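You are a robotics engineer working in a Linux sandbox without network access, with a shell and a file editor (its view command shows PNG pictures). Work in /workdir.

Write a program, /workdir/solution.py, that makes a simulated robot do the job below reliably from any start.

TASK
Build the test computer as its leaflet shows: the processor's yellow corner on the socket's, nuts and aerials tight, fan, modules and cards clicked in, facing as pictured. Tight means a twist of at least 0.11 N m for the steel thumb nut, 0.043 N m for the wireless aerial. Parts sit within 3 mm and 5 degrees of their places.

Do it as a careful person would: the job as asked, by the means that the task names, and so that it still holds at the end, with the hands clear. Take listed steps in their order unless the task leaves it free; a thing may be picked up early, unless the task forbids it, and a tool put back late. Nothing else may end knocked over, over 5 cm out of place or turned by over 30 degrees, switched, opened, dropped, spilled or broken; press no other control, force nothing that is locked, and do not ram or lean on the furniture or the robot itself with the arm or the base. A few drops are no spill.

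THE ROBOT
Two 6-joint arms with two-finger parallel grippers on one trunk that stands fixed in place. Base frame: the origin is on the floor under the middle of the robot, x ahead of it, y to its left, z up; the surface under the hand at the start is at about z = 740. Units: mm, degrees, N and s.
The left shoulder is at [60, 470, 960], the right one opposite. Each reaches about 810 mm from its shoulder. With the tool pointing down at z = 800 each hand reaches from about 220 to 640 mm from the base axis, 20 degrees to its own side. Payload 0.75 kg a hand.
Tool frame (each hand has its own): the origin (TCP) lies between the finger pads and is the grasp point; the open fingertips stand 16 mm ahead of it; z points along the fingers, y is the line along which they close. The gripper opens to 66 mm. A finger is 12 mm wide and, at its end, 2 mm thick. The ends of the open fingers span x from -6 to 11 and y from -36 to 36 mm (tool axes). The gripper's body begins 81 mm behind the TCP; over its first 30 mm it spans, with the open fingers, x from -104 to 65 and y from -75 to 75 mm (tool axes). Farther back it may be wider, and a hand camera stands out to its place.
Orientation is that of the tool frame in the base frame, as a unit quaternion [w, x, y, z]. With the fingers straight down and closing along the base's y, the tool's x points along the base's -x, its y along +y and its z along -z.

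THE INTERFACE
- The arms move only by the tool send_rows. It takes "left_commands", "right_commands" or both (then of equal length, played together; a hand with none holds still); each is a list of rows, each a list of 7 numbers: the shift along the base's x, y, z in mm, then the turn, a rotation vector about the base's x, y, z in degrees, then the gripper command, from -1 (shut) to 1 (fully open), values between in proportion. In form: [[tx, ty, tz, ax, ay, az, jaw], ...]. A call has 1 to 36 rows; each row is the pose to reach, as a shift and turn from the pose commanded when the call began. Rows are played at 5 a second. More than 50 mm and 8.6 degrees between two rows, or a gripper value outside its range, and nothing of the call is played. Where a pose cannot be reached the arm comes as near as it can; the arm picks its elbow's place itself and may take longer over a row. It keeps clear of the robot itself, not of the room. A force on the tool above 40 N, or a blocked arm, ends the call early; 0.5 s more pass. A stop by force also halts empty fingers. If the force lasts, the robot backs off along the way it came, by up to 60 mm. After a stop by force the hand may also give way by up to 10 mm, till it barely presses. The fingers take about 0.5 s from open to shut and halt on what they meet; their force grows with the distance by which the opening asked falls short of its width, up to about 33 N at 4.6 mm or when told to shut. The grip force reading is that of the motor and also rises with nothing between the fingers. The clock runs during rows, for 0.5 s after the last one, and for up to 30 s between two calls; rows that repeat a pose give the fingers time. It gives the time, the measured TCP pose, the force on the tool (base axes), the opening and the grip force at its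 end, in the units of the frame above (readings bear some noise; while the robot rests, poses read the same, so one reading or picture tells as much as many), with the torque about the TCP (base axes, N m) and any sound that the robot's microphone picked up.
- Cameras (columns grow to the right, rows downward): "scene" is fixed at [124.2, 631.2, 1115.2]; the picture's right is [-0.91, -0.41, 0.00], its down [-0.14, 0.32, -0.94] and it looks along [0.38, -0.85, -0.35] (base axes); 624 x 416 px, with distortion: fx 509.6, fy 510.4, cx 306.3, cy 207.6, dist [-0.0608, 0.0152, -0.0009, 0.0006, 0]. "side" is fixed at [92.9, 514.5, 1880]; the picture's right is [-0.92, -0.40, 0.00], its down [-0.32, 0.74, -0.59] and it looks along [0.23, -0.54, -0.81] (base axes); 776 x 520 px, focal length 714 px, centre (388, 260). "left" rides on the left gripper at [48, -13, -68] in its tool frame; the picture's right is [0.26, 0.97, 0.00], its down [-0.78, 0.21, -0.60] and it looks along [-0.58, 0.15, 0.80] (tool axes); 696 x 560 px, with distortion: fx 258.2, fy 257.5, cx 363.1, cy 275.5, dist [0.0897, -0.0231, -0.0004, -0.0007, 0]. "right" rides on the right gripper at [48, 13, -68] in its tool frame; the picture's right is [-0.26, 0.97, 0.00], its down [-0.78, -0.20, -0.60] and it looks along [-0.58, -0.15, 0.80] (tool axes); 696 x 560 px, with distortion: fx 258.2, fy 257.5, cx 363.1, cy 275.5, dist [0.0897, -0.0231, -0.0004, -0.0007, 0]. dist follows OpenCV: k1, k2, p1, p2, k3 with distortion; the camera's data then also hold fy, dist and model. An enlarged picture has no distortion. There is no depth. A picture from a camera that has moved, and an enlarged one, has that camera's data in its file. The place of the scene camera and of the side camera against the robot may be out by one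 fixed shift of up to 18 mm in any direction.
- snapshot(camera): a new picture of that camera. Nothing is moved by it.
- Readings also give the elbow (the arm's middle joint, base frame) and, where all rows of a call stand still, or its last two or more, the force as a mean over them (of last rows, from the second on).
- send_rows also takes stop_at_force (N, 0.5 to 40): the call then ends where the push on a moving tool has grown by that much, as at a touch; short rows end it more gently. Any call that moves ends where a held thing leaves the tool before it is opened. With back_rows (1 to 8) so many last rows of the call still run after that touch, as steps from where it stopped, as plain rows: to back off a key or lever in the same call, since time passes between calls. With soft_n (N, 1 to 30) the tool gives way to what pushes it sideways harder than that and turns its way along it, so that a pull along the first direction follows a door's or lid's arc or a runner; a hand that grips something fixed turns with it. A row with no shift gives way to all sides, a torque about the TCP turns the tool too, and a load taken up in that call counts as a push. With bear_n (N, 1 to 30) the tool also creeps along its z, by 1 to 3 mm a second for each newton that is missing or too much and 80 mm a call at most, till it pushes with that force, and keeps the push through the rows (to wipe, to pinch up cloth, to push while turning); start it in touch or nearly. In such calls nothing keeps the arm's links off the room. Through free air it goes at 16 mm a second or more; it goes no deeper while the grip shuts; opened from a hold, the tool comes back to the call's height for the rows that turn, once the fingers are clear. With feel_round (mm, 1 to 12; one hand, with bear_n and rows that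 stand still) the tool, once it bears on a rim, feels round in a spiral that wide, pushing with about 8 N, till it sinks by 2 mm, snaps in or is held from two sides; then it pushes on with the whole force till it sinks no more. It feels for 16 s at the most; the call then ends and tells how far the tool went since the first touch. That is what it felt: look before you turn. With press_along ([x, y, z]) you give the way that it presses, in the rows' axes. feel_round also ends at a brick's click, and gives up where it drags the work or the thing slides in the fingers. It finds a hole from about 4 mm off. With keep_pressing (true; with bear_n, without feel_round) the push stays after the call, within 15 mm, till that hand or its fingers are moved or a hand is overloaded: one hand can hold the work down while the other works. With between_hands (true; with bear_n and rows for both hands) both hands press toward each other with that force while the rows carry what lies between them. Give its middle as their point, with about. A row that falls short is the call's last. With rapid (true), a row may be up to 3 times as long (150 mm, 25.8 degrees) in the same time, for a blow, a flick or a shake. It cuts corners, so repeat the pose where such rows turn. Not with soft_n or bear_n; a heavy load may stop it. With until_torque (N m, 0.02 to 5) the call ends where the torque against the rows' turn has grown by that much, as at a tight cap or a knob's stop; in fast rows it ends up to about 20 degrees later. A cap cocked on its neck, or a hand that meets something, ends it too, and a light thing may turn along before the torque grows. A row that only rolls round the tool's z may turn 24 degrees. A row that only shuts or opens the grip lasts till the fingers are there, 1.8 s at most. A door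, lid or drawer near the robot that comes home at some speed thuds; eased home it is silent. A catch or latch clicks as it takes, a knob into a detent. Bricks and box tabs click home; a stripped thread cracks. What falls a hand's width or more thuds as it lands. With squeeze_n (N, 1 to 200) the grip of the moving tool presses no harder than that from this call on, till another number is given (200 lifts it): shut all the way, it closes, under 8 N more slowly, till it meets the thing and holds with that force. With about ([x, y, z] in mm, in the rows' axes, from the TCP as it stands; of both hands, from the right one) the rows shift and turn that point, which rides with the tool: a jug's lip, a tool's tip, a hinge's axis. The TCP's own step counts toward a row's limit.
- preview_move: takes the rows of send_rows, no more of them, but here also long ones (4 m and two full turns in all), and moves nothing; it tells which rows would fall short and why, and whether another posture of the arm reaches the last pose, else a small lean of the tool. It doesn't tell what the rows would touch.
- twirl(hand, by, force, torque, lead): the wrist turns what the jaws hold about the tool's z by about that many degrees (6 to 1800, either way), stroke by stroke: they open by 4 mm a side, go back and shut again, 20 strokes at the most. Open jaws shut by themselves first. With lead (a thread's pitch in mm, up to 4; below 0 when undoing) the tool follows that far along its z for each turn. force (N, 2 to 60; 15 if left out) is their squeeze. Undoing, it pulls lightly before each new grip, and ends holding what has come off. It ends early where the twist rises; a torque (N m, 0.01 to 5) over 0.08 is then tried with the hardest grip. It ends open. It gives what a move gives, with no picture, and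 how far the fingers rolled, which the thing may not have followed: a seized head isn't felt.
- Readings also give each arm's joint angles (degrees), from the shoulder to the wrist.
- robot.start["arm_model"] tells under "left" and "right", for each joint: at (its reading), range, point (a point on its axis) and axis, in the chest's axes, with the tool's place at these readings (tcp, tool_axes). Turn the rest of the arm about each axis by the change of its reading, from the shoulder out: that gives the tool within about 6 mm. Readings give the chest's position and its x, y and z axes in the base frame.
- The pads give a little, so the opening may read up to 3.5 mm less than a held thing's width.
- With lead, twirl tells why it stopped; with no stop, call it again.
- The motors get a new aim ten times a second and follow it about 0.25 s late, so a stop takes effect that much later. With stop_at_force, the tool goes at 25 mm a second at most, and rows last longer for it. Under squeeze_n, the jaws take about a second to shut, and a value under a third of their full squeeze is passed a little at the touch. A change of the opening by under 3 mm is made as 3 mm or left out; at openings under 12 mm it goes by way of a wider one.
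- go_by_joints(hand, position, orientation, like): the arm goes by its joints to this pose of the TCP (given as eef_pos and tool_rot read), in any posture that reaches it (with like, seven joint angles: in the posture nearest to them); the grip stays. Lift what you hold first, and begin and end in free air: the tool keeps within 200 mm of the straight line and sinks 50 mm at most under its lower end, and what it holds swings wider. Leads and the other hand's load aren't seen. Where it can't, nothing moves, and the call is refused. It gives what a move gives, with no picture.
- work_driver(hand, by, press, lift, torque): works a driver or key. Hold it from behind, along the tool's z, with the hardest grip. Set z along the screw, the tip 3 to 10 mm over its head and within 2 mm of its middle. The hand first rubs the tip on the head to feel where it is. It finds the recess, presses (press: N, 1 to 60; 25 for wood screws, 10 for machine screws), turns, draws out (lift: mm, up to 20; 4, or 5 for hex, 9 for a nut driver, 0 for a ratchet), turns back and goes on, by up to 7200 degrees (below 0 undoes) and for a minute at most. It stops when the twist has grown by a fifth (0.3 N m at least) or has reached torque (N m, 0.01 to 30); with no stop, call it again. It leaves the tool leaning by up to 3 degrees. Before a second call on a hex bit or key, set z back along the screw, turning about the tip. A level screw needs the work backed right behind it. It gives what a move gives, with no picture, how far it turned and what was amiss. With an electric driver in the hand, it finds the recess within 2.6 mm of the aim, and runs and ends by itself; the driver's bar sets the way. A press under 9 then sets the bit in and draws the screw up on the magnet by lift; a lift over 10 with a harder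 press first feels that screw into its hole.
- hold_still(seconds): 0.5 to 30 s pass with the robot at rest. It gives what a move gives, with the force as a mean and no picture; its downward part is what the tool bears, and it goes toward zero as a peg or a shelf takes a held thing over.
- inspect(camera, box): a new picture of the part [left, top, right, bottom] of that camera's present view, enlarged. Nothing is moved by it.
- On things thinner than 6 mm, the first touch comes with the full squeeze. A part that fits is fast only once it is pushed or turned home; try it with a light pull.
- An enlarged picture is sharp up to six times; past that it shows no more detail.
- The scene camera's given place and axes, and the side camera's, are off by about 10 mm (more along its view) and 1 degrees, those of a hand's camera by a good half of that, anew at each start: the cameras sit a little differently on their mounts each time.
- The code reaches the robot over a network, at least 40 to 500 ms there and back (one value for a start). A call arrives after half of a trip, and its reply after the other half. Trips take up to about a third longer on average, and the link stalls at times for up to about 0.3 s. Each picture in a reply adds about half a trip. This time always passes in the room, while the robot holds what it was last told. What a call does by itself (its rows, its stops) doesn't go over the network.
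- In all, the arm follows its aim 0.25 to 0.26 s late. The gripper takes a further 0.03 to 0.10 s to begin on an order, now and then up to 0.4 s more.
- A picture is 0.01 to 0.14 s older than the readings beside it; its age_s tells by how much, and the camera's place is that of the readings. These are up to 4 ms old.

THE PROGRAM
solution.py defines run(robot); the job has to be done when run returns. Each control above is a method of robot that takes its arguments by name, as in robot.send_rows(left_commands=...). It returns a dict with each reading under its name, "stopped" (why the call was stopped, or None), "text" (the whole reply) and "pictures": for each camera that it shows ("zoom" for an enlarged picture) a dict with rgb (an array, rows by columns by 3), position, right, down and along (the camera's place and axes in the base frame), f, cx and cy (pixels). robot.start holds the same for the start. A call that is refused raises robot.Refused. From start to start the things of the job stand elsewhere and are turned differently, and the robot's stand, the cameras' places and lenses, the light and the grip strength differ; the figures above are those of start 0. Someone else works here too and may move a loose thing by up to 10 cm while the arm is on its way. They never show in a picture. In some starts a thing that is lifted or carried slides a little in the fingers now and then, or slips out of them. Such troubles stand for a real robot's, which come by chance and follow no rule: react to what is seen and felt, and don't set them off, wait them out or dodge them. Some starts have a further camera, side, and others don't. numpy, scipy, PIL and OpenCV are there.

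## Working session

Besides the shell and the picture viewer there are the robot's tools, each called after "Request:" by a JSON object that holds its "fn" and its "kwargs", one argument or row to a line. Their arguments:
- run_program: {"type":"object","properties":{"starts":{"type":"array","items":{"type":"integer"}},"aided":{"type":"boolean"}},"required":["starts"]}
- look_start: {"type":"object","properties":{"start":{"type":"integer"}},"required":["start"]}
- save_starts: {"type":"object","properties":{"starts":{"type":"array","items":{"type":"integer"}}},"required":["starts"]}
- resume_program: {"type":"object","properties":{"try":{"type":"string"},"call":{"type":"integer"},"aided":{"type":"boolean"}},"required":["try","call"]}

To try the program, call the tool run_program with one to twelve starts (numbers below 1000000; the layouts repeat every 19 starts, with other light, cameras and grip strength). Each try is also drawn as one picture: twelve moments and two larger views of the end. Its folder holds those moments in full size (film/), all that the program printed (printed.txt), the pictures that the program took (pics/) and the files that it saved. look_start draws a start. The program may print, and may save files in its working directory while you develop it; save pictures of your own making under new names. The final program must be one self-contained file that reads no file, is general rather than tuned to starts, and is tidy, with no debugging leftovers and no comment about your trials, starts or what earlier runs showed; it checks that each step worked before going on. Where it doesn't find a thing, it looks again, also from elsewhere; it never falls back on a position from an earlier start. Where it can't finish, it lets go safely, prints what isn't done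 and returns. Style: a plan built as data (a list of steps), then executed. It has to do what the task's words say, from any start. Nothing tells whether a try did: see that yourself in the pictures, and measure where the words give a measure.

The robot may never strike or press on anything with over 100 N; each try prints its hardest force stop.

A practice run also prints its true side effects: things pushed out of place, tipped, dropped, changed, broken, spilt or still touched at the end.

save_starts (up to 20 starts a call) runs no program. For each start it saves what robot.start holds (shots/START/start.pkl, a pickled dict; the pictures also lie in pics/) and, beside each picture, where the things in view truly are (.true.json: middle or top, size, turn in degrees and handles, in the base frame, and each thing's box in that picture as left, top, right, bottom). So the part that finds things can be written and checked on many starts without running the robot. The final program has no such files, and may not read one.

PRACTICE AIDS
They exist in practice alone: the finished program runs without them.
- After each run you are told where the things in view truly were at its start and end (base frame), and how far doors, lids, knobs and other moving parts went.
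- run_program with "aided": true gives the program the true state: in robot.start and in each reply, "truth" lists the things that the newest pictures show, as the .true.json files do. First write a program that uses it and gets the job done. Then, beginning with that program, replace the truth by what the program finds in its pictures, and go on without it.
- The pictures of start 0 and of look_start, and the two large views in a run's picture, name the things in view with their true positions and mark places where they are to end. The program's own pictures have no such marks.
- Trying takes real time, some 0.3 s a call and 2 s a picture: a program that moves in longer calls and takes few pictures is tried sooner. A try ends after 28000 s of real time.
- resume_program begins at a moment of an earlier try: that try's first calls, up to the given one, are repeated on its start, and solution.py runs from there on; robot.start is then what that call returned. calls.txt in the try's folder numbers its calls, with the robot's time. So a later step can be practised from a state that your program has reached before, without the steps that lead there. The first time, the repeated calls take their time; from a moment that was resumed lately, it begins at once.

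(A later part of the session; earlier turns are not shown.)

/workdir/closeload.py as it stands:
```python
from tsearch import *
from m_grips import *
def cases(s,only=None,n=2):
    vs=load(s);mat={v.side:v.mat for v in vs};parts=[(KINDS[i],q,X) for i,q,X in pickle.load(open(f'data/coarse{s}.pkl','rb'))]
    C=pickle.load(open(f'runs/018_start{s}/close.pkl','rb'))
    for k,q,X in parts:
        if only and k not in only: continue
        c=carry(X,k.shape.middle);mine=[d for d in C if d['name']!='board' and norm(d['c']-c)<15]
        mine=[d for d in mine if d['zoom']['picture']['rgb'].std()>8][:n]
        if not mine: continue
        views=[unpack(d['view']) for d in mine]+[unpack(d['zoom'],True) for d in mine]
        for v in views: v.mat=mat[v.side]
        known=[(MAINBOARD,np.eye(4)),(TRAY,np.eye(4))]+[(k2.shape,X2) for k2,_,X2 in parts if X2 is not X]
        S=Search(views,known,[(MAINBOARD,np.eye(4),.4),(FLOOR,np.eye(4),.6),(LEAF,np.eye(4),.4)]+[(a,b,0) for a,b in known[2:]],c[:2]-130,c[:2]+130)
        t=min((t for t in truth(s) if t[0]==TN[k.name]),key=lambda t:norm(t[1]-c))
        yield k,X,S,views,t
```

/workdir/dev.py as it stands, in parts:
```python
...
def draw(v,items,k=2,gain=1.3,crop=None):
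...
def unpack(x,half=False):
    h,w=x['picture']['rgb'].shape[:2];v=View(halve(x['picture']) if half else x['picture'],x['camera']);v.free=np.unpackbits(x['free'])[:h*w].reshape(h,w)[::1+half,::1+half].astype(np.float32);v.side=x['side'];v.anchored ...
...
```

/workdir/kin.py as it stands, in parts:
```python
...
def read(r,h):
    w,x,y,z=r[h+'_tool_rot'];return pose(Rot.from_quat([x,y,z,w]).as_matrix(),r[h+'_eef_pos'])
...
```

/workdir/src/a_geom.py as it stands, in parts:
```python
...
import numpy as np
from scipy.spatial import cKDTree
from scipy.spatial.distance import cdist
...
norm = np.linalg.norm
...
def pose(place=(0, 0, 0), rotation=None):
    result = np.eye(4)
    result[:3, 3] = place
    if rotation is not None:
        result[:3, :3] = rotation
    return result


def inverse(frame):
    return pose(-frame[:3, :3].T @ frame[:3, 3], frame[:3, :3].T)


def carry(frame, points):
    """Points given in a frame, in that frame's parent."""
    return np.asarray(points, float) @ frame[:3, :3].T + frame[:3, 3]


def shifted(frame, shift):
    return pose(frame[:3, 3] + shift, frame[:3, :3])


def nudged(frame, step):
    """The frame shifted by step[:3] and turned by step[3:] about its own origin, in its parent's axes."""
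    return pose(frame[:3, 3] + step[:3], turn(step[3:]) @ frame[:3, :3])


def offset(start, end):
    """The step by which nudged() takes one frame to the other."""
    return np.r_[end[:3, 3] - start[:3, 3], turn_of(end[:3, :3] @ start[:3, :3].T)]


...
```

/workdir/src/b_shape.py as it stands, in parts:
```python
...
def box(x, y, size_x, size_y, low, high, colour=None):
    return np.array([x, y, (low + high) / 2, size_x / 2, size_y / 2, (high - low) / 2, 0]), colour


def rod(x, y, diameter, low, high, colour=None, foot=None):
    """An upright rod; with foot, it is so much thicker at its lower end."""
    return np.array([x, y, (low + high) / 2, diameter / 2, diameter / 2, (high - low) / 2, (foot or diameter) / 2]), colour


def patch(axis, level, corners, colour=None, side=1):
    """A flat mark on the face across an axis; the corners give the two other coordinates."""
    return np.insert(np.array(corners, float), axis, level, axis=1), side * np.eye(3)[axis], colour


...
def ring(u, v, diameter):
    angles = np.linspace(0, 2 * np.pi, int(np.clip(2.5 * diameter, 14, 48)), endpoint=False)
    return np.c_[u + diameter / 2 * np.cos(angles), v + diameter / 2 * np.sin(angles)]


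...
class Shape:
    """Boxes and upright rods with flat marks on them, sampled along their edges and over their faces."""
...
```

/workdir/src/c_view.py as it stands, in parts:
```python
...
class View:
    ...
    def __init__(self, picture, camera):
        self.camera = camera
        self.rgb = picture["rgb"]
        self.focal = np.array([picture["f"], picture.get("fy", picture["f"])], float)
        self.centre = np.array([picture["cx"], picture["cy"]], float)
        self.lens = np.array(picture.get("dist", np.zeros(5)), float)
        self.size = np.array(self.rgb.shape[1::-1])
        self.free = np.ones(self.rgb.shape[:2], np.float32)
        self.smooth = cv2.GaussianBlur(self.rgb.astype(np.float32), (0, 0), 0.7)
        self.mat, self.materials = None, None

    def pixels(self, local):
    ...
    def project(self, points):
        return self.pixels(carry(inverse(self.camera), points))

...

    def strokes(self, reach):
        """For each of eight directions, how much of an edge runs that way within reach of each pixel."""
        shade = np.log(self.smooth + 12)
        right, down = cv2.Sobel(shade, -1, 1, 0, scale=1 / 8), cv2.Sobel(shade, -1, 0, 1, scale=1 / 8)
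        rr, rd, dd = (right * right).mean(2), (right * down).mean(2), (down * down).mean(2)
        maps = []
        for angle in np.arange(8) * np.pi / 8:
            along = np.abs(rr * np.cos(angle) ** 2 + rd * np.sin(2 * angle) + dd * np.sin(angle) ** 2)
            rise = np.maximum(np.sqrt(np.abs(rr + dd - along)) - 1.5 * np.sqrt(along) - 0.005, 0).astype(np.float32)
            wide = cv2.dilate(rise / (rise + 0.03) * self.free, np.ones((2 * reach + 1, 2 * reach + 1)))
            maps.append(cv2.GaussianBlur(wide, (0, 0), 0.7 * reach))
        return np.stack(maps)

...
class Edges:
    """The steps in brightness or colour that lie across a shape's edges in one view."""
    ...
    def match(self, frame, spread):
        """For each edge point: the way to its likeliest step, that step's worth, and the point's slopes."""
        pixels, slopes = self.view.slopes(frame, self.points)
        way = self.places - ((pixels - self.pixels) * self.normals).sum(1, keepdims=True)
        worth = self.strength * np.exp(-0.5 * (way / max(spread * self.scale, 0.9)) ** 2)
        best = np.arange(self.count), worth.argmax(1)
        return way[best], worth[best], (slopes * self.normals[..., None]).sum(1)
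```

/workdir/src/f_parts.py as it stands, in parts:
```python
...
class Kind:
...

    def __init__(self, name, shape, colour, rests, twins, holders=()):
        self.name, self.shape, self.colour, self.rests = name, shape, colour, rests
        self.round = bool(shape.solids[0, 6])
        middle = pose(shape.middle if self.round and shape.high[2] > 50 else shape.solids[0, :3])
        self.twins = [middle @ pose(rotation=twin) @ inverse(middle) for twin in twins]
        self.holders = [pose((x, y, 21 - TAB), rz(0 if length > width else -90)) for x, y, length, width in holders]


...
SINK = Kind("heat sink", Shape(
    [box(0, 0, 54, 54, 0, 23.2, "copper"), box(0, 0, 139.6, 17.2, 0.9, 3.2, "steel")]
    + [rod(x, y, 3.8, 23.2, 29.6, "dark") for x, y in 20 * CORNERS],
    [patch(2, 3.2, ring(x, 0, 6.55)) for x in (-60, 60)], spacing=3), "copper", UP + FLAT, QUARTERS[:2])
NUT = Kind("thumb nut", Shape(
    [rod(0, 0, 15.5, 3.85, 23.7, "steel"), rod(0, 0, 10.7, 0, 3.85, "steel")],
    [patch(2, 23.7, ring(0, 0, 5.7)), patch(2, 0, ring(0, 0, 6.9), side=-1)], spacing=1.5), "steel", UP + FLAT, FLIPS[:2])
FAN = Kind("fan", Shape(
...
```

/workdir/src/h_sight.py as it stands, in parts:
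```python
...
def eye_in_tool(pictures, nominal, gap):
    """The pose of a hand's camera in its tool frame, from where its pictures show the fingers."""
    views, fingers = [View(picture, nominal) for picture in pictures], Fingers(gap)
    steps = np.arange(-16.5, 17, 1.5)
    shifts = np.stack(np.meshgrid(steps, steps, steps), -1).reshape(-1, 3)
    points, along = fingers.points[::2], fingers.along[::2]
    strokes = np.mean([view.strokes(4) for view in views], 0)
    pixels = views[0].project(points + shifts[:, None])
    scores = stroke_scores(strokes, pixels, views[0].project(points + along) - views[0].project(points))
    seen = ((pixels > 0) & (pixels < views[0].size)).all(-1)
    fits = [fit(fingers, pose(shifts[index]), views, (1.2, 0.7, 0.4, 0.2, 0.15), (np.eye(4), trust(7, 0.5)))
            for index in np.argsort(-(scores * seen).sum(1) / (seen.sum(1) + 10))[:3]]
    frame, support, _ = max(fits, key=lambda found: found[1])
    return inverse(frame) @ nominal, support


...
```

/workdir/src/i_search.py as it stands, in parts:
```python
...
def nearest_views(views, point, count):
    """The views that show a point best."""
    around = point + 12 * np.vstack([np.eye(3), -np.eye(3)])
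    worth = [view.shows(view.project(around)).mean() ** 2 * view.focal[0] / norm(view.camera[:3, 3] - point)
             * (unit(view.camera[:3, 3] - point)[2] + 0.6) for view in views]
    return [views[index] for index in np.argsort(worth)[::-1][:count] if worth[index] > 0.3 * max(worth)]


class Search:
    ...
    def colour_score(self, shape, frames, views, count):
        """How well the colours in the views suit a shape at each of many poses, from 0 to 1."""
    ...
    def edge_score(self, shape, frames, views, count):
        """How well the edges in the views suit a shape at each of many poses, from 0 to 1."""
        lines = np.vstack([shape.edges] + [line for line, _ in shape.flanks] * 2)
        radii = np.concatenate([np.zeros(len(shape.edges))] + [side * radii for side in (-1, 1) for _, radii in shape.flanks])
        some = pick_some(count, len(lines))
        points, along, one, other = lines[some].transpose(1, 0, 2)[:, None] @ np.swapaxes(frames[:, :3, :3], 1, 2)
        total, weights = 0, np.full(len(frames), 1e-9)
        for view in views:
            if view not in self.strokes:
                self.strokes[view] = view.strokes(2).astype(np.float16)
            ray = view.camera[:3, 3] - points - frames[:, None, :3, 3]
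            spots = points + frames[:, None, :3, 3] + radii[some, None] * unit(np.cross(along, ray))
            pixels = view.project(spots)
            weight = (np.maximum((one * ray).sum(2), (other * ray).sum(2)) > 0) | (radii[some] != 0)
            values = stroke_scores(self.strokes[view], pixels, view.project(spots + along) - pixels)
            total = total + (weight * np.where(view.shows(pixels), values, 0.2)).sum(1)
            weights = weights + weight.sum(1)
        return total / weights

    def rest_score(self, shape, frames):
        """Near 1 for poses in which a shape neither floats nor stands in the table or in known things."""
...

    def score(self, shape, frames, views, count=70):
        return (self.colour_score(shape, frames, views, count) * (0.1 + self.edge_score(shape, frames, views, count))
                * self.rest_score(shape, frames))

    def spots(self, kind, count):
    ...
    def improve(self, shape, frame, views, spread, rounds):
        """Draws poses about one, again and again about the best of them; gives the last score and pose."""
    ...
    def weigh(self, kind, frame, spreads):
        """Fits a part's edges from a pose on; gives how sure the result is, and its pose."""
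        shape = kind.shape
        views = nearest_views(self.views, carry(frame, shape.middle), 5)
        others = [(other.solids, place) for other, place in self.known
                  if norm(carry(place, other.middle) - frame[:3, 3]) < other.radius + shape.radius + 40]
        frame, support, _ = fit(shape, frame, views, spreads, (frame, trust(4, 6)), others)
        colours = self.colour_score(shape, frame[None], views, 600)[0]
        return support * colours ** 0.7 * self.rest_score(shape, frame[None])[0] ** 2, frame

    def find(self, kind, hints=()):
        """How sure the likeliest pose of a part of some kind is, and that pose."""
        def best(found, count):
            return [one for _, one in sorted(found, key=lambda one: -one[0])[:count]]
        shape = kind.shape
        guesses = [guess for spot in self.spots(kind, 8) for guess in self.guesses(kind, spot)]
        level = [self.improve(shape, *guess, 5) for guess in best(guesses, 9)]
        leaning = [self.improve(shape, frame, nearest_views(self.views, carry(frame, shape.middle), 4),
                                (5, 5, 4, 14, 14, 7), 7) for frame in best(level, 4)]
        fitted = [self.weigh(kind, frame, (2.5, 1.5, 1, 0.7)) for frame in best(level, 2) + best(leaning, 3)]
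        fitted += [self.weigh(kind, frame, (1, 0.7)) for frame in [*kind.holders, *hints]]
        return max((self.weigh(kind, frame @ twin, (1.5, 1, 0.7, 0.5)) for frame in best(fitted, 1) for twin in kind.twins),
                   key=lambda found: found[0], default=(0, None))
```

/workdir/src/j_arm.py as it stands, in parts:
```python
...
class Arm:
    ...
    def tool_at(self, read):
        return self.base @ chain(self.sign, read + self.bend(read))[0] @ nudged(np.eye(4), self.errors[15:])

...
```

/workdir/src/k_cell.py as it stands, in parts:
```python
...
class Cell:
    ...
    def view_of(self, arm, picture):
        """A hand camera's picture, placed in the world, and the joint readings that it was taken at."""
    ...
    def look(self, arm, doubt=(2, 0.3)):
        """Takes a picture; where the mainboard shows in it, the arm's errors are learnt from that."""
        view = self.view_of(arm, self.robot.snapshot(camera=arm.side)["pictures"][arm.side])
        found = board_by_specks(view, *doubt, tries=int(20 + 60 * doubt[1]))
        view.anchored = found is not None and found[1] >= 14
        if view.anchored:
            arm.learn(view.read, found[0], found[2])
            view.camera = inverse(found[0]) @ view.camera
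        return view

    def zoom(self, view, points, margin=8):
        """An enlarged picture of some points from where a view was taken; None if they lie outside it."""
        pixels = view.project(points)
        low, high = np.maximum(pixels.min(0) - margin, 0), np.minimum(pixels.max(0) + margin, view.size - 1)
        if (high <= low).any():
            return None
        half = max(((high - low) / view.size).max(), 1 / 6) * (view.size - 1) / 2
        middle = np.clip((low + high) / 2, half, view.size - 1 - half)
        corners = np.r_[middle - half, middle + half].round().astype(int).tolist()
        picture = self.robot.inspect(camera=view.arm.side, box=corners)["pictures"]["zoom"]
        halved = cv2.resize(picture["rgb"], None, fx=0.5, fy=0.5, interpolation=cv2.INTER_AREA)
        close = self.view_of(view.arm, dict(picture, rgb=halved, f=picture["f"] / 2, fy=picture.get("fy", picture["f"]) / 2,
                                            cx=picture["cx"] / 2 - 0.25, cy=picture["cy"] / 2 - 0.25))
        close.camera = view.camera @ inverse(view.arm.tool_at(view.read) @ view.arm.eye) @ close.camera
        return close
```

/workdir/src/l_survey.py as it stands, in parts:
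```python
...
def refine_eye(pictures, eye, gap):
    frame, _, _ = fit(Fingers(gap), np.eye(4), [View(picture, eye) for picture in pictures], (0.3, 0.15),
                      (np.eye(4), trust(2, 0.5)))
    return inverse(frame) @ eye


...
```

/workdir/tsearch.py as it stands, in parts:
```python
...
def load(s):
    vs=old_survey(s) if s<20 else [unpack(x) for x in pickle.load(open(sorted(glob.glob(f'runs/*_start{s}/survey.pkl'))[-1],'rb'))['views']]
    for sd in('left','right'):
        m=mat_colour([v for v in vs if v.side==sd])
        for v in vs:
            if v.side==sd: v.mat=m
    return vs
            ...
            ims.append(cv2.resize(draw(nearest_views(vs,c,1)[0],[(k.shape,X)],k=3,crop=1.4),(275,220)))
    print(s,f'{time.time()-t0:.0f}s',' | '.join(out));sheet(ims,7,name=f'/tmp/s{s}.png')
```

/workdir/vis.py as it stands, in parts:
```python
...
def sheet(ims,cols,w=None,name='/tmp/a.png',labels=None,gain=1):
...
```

View /tmp/a.png

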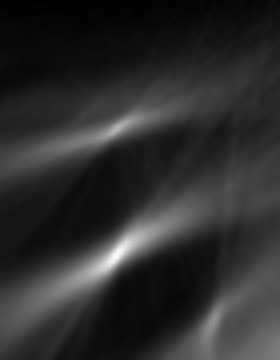

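```bash
cd /workdir && cat > src/d_fit.py <<'E'
from c_view import *


def trust(shift, angle):
    """Information matrix of a pose that is known to so many millimetres and degrees."""
    return np.diag(1 / np.r_[np.broadcast_to(shift, 3), np.broadcast_to(angle, 3)] ** 2.0)


def fit(shape, frame, views, spreads=(3, 2, 1.2, 0.7, 0.4), prior=None, others=()):
    """Moves a shape till its edges lie on those in the views; gives the pose and how well the edges support it.

    Each view may see the shape shifted by about its doubt, and by a hundredth of the distance along its line of sight.
    """
    aim, belief = prior or (frame, trust(30, 30))
    rays = [0.01 * (frame[:3, 3] - view.camera[:3, 3]) for view in views]
    belief = block_diag(belief, *[np.linalg.inv(view.doubt ** 2 * np.eye(3) + np.outer(ray, ray))
                                  for view, ray in zip(views, rays)])
    support, slips = 0.0, np.zeros((len(views), 3))
    for spread in spreads:
        found = [Edges(view, shape, shifted(frame, slip), 2.5 * spread, others) for view, slip in zip(views, slips)]
        for _ in range(3 if any(edges.count for edges in found) else 0):
            information, pull, worths = belief.copy(), belief @ np.r_[offset(frame, aim), -slips.ravel()], []
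            for index, edges in enumerate(found):
                if edges.count:
                    way, worth, slopes = edges.match(shifted(frame, slips[index]), spread)
                    noise = max(0.5, 0.35 * spread * edges.scale)
                    weight = edges.weights * worth / (noise ** 2 + way ** 2) * 0.3
                    slopes = np.c_[slopes, np.kron(np.eye(len(views))[index], slopes[:, :3])]
                    information += slopes.T @ (slopes * weight[:, None])
                    pull += slopes.T @ (weight * way)
                    worths.append(worth)
            step = np.linalg.solve(information, pull)
            frame, slips = nudged(frame, step[:6]), slips + step[6:].reshape(-1, 3)
            support = np.concatenate(worths).mean()
    return frame, support
E
python3 - <<'E'
def sub(p,*pairs):
    p='/workdir/src/'+p;s=open(p).read()
    for a,b in pairs:
        assert a in s,(p,a);s=s.replace(a,b)
    open(p,'w').write(s)
sub('a_geom.py',("from scipy.spatial import cKDTree","from scipy.linalg import block_diag\nfrom scipy.spatial import cKDTree"))
sub('c_view.py',("        self.mat, self.materials = None, None\n","        self.mat, self.materials, self.close, self.doubt = None, None, None, 0.05\n"),
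('''    def strokes(self, reach):''','''    def sharpest(self, point):
        """The enlarged picture that goes with this one, if it shows a point; else this one."""
        if self.close is None:
            return self
        return self.close if (np.abs(self.close.project(point) / self.close.size - 0.5) < 0.4).all() else self

    def strokes(self, reach):'''))
sub('h_sight.py',("frame, support, _ = max(fits","frame, support = max(fits"))
sub('l_survey.py',("frame, _, _ = fit(","frame, _ = fit("))
sub('f_parts.py',("twins, holders=()):","twins, holders=()):"),
('''        middle = pose(shape.middle if self.round and shape.high[2] > 50 else shape.solids[0, :3])
''','''        middle = pose(shape.middle if self.round else shape.solids[0, :3])
'''),
("[patch(2, 23.7, ring(0, 0, 5.7)), patch","[patch(2, 23.7, ring(0, 0, 5.7), \"dark\"), patch"))
sub('i_search.py',
('''            if view not in self.strokes:
                self.strokes[view] = view.strokes(2).astype(np.float16)
''','''            if view not in self.strokes:
                scale = view.focal[0] / norm(view.camera[:3, 3] - frames[0, :3, 3])
                self.strokes[view] = view.strokes(int(np.clip(scale, 2, 5))).astype(np.float16)
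'''),
('''    def score(self, shape, frames, views, count=70):
        return (self.colour_score(shape, frames, views, count) * (0.1 + self.edge_score(shape, frames, views, count))
''','''    def score(self, shape, frames, views, count=70):
        sharp = [view.sharpest(carry(frames[0], shape.middle)) for view in views]
        return (self.colour_score(shape, frames, views, count) * (0.1 + self.edge_score(shape, frames, sharp, count))
'''),
('''        frame, support, _ = fit(shape, frame, views, spreads, (frame, trust(4, 6)), others)
        colours = self.colour_score(shape, frame[None], views, 600)[0]
        return support * colours ** 0.7 * self.rest_score(shape, frame[None])[0] ** 2, frame
''','''        sharp = [view.sharpest(carry(frame, shape.middle)) for view in views]
        frame, support = fit(shape, frame, sharp, spreads, (frame, trust(4, 6)), others)
        colours = self.colour_score(shape, frame[None], views, 600)[0] * (1 if len(views) > 1 else 0.4)
        return support * colours ** 0.7 * self.rest_score(shape, frame[None])[0] ** 2, frame

    def tumbled(self, shape, frame, count):
        """The best of many poses near one that are turned in any way."""
        middle = carry(frame, shape.middle)
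        frames = np.tile(pose(middle), (7000, 1, 1))
        frames[1:, :3, 3] += np.random.default_rng(0).normal(size=(len(frames) - 1, 3)) * 2.8
        frames[:, :3, :3] = Rotation.random(len(frames), random_state=1).as_matrix()
        frames = frames @ pose(-shape.middle)
        return list(frames[np.argsort(-self.score(shape, frames, nearest_views(self.views, middle, 3), 45))[:count]])
'''),
('''        level = [self.improve(shape, *guess, 5) for guess in best(guesses, 9)]
''','''        level = [self.improve(shape, *guess, 5) for guess in best(guesses, 9)]
        level += [(1, hint) for hint in hints]
'''),
('''        fitted += [self.weigh(kind, frame, (1, 0.7)) for frame in [*kind.holders, *hints]]
''','''        fitted += [self.weigh(kind, frame, (1, 0.7)) for frame in [*kind.holders, *hints]]
        if shape.radius < 20:
            for _ in range(2):
                fitted += [self.weigh(kind, frame, (2, 1.2, 0.7)) for start in best(fitted, 1)
                           for frame in self.tumbled(shape, start, 14)]
'''))
sub('e_board.py',('''FLOOR = ''','''DECK = Shape([box(-30, 0, 420, 1280, 770, 835)] + [rod(60, y, diameter, 835, top) for y in (-470, 470)
                                                   for diameter, top in ((210, 860), (140, 1000))], spacing=60)
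FLOOR = '''))
sub('k_cell.py',('''        view.anchored = found is not None and found[1] >= 14
''','''        view.anchored = found is not None and found[1] >= 14
        view.doubt = 0.15 if view.anchored else 0.7
'''))
s=open('/workdir/src/k_cell.py').read();i=s.index('    def zoom(')
s=s[:i]+'''    def zoom(self, view, points, margin=8):
        """Adds to a view that was just taken an enlarged picture of some points, where that shows more."""
        pixels = view.project(points)
        low, high = np.maximum(pixels.min(0) - margin, 0), np.minimum(pixels.max(0) + margin, view.size - 1)
        share = max(((high - low) / view.size).max(), 1 / 6)
        if (high <= low).any() or share > 0.6:
            return view
        half = share * (view.size - 1) / 2
        middle = np.clip((low + high) / 2, half, view.size - 1 - half)
        corners = np.r_[middle - half, middle + half].round().astype(int).tolist()
        picture = self.robot.inspect(camera=view.arm.side, box=corners)["pictures"]["zoom"]
        scale = 0.5 if share < 0.3 else 0.75
        view.close = self.view_of(view.arm, dict(
            picture, rgb=cv2.resize(picture["rgb"], None, fx=scale, fy=scale, interpolation=cv2.INTER_AREA),
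            f=picture["f"] * scale, fy=picture.get("fy", picture["f"]) * scale,
            cx=(picture["cx"] + 0.5) * scale - 0.5, cy=(picture["cy"] + 0.5) * scale - 0.5))
        view.close.camera = view.camera @ inverse(view.arm.tool_at(view.read) @ view.arm.eye) @ view.close.camera
        view.close.doubt = view.doubt
        return view
'''
open('/workdir/src/k_cell.py','w').write(s)
E
python3 - <<'E'
s=open('/workdir/closeload.py').read()
s=s.replace("views=[unpack(d['view']) for d in mine]+[unpack(d['zoom'],True) for d in mine]\n        for v in views: v.mat=mat[v.side]","views=[unpack(d['view']) for d in mine]\n        for v,d in zip(views,mine): v.mat=mat[v.side];v.close=unpack(d['zoom'],True);v.doubt=v.close.doubt=.15 if v.anchored else .7").replace("std()>8","std()>14")
open('/workdir/closeload.py','w').write(s)
s=open('/workdir/tsearch.py').read()
s=s.replace("if v.side==sd: v.mat=m","if v.side==sd: v.mat=m;v.doubt=.15 if v.anchored else .7")
open('/workdir/tsearch.py','w').write(s)
E
cat > tclose.py <<'E'
from closeload import *
ims=[]
for s in map(int,sys.argv[1:]):
  out=[]
  for k,X,S,views,t in cases(s):
    t0=time.time();q,Y=S.find(k,[X]);c=carry(Y,k.shape.middle if k is not SINK else [0,0,15]);tw=sorted([S.weigh(k,Y@w,(1.5,1,.7,.5))[0] for w in k.twins])[::-1]+[0]
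    out.append(f"{k.name[:4]} {q:.2f}/{tw[1]:.2f} d{norm(c-t[1]):.1f} t{np.degrees(np.arccos(Y[2,2]))-t[3]:.0f}")
    if k is NUT: ims+=[cv2.resize(draw(v.close,[(k.shape,Y)],k=2,crop=1.5),(200,160)) for v in views];out[-1]+=f' {time.time()-t0:.0f}s'
  print(s,' | '.join(out))
sheet(ims,8,name=f'/tmp/n{sys.argv[1]}.png')
E
./py tclose.py 23 24 > /tmp/o1 & ./py tclose.py 26 34 > /tmp/o2; wait; cat /tmp/o1 /tmp/o2; ./py -c "
import cv2,numpy as np
cv2.imwrite('/tmp/a.png',np.vstack([cv2.imread('/tmp/n23.png'),cv2.imread('/tmp/n26.png')]))"
```

```text
23 yell 0.57/0.48 d1.5 t-1 | memo 0.40/0.18 d0.9 t1 | memo 0.44/0.40 d2.6 t-0 | soun 0.60/0.52 d0.9 t0 | heat 0.41/0.11 d1.2 t1 | oran 0.39/0.28 d0.6 t0 | grap 0.39/0.29 d0.3 t-0 | fan 0.53/0.00 d0.5 t0 | proc 0.55/0.47 d1.3 t0 | aeri 0.52/0.17 d0.4 t0 | aeri 0.52/0.17 d0.8 t0 | thum 0.48/0.31 d3.3 t1 4s | thum 0.38/0.23 d0.7 t2 3s
24 yell 0.48/0.36 d0.9 t2 | memo 0.39/0.23 d0.7 t0 | memo 0.45/0.27 d2.2 t-0 | soun 0.63/0.52 d0.6 t0 | heat 0.42/0.09 d0.4 t0 | oran 0.37/0.29 d1.3 t1 | grap 0.44/0.41 d0.9 t0 | fan 0.56/0.00 d0.7 t0 | proc 0.48/0.41 d1.1 t0 | aeri 0.47/0.17 d0.3 t0 | aeri 0.53/0.18 d0.3 t0 | thum 0.46/0.32 d0.8 t0 6s | thum 0.49/0.26 d0.7 t2 5s
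26 yell 0.55/0.39 d1.5 t0 | memo 0.59/0.27 d0.4 t1 | memo 0.52/0.25 d0.5 t1 | soun 0.59/0.44 d1.1 t0 | heat 0.39/0.26 d0.4 t1 | oran 0.42/0.29 d0.7 t0 | grap 0.51/0.43 d0.2 t0 | fan 0.67/0.00 d1.2 t-0 | proc 0.50/0.43 d0.9 t0 | aeri 0.51/0.14 d0.3 t0 | aeri 0.49/0.14 d0.4 t0 | thum 0.40/0.17 d2.7 t-6 4s | thum 0.43/0.22 d0.6 t0 3s
34 yell 0.55/0.45 d0.9 t-1 | memo 0.51/0.23 d0.9 t1 | memo 0.52/0.26 d0.8 t1 | soun 0.61/0.56 d0.7 t0 | heat 0.45/0.25 d0.4 t1 | oran 0.47/0.38 d1.0 t-0 | grap 0.42/0.31 d0.3 t0 | fan 0.45/0.00 d0.7 t0 | proc 0.50/0.42 d0.4 t0 | aeri 0.49/0.17 d0.1 t0 | aeri 0.51/0.15 d0.3 t0 | thum 0.44/0.30 d3.3 t0 5s | thum 0.41/0.25 d0.3 t2 3s
```

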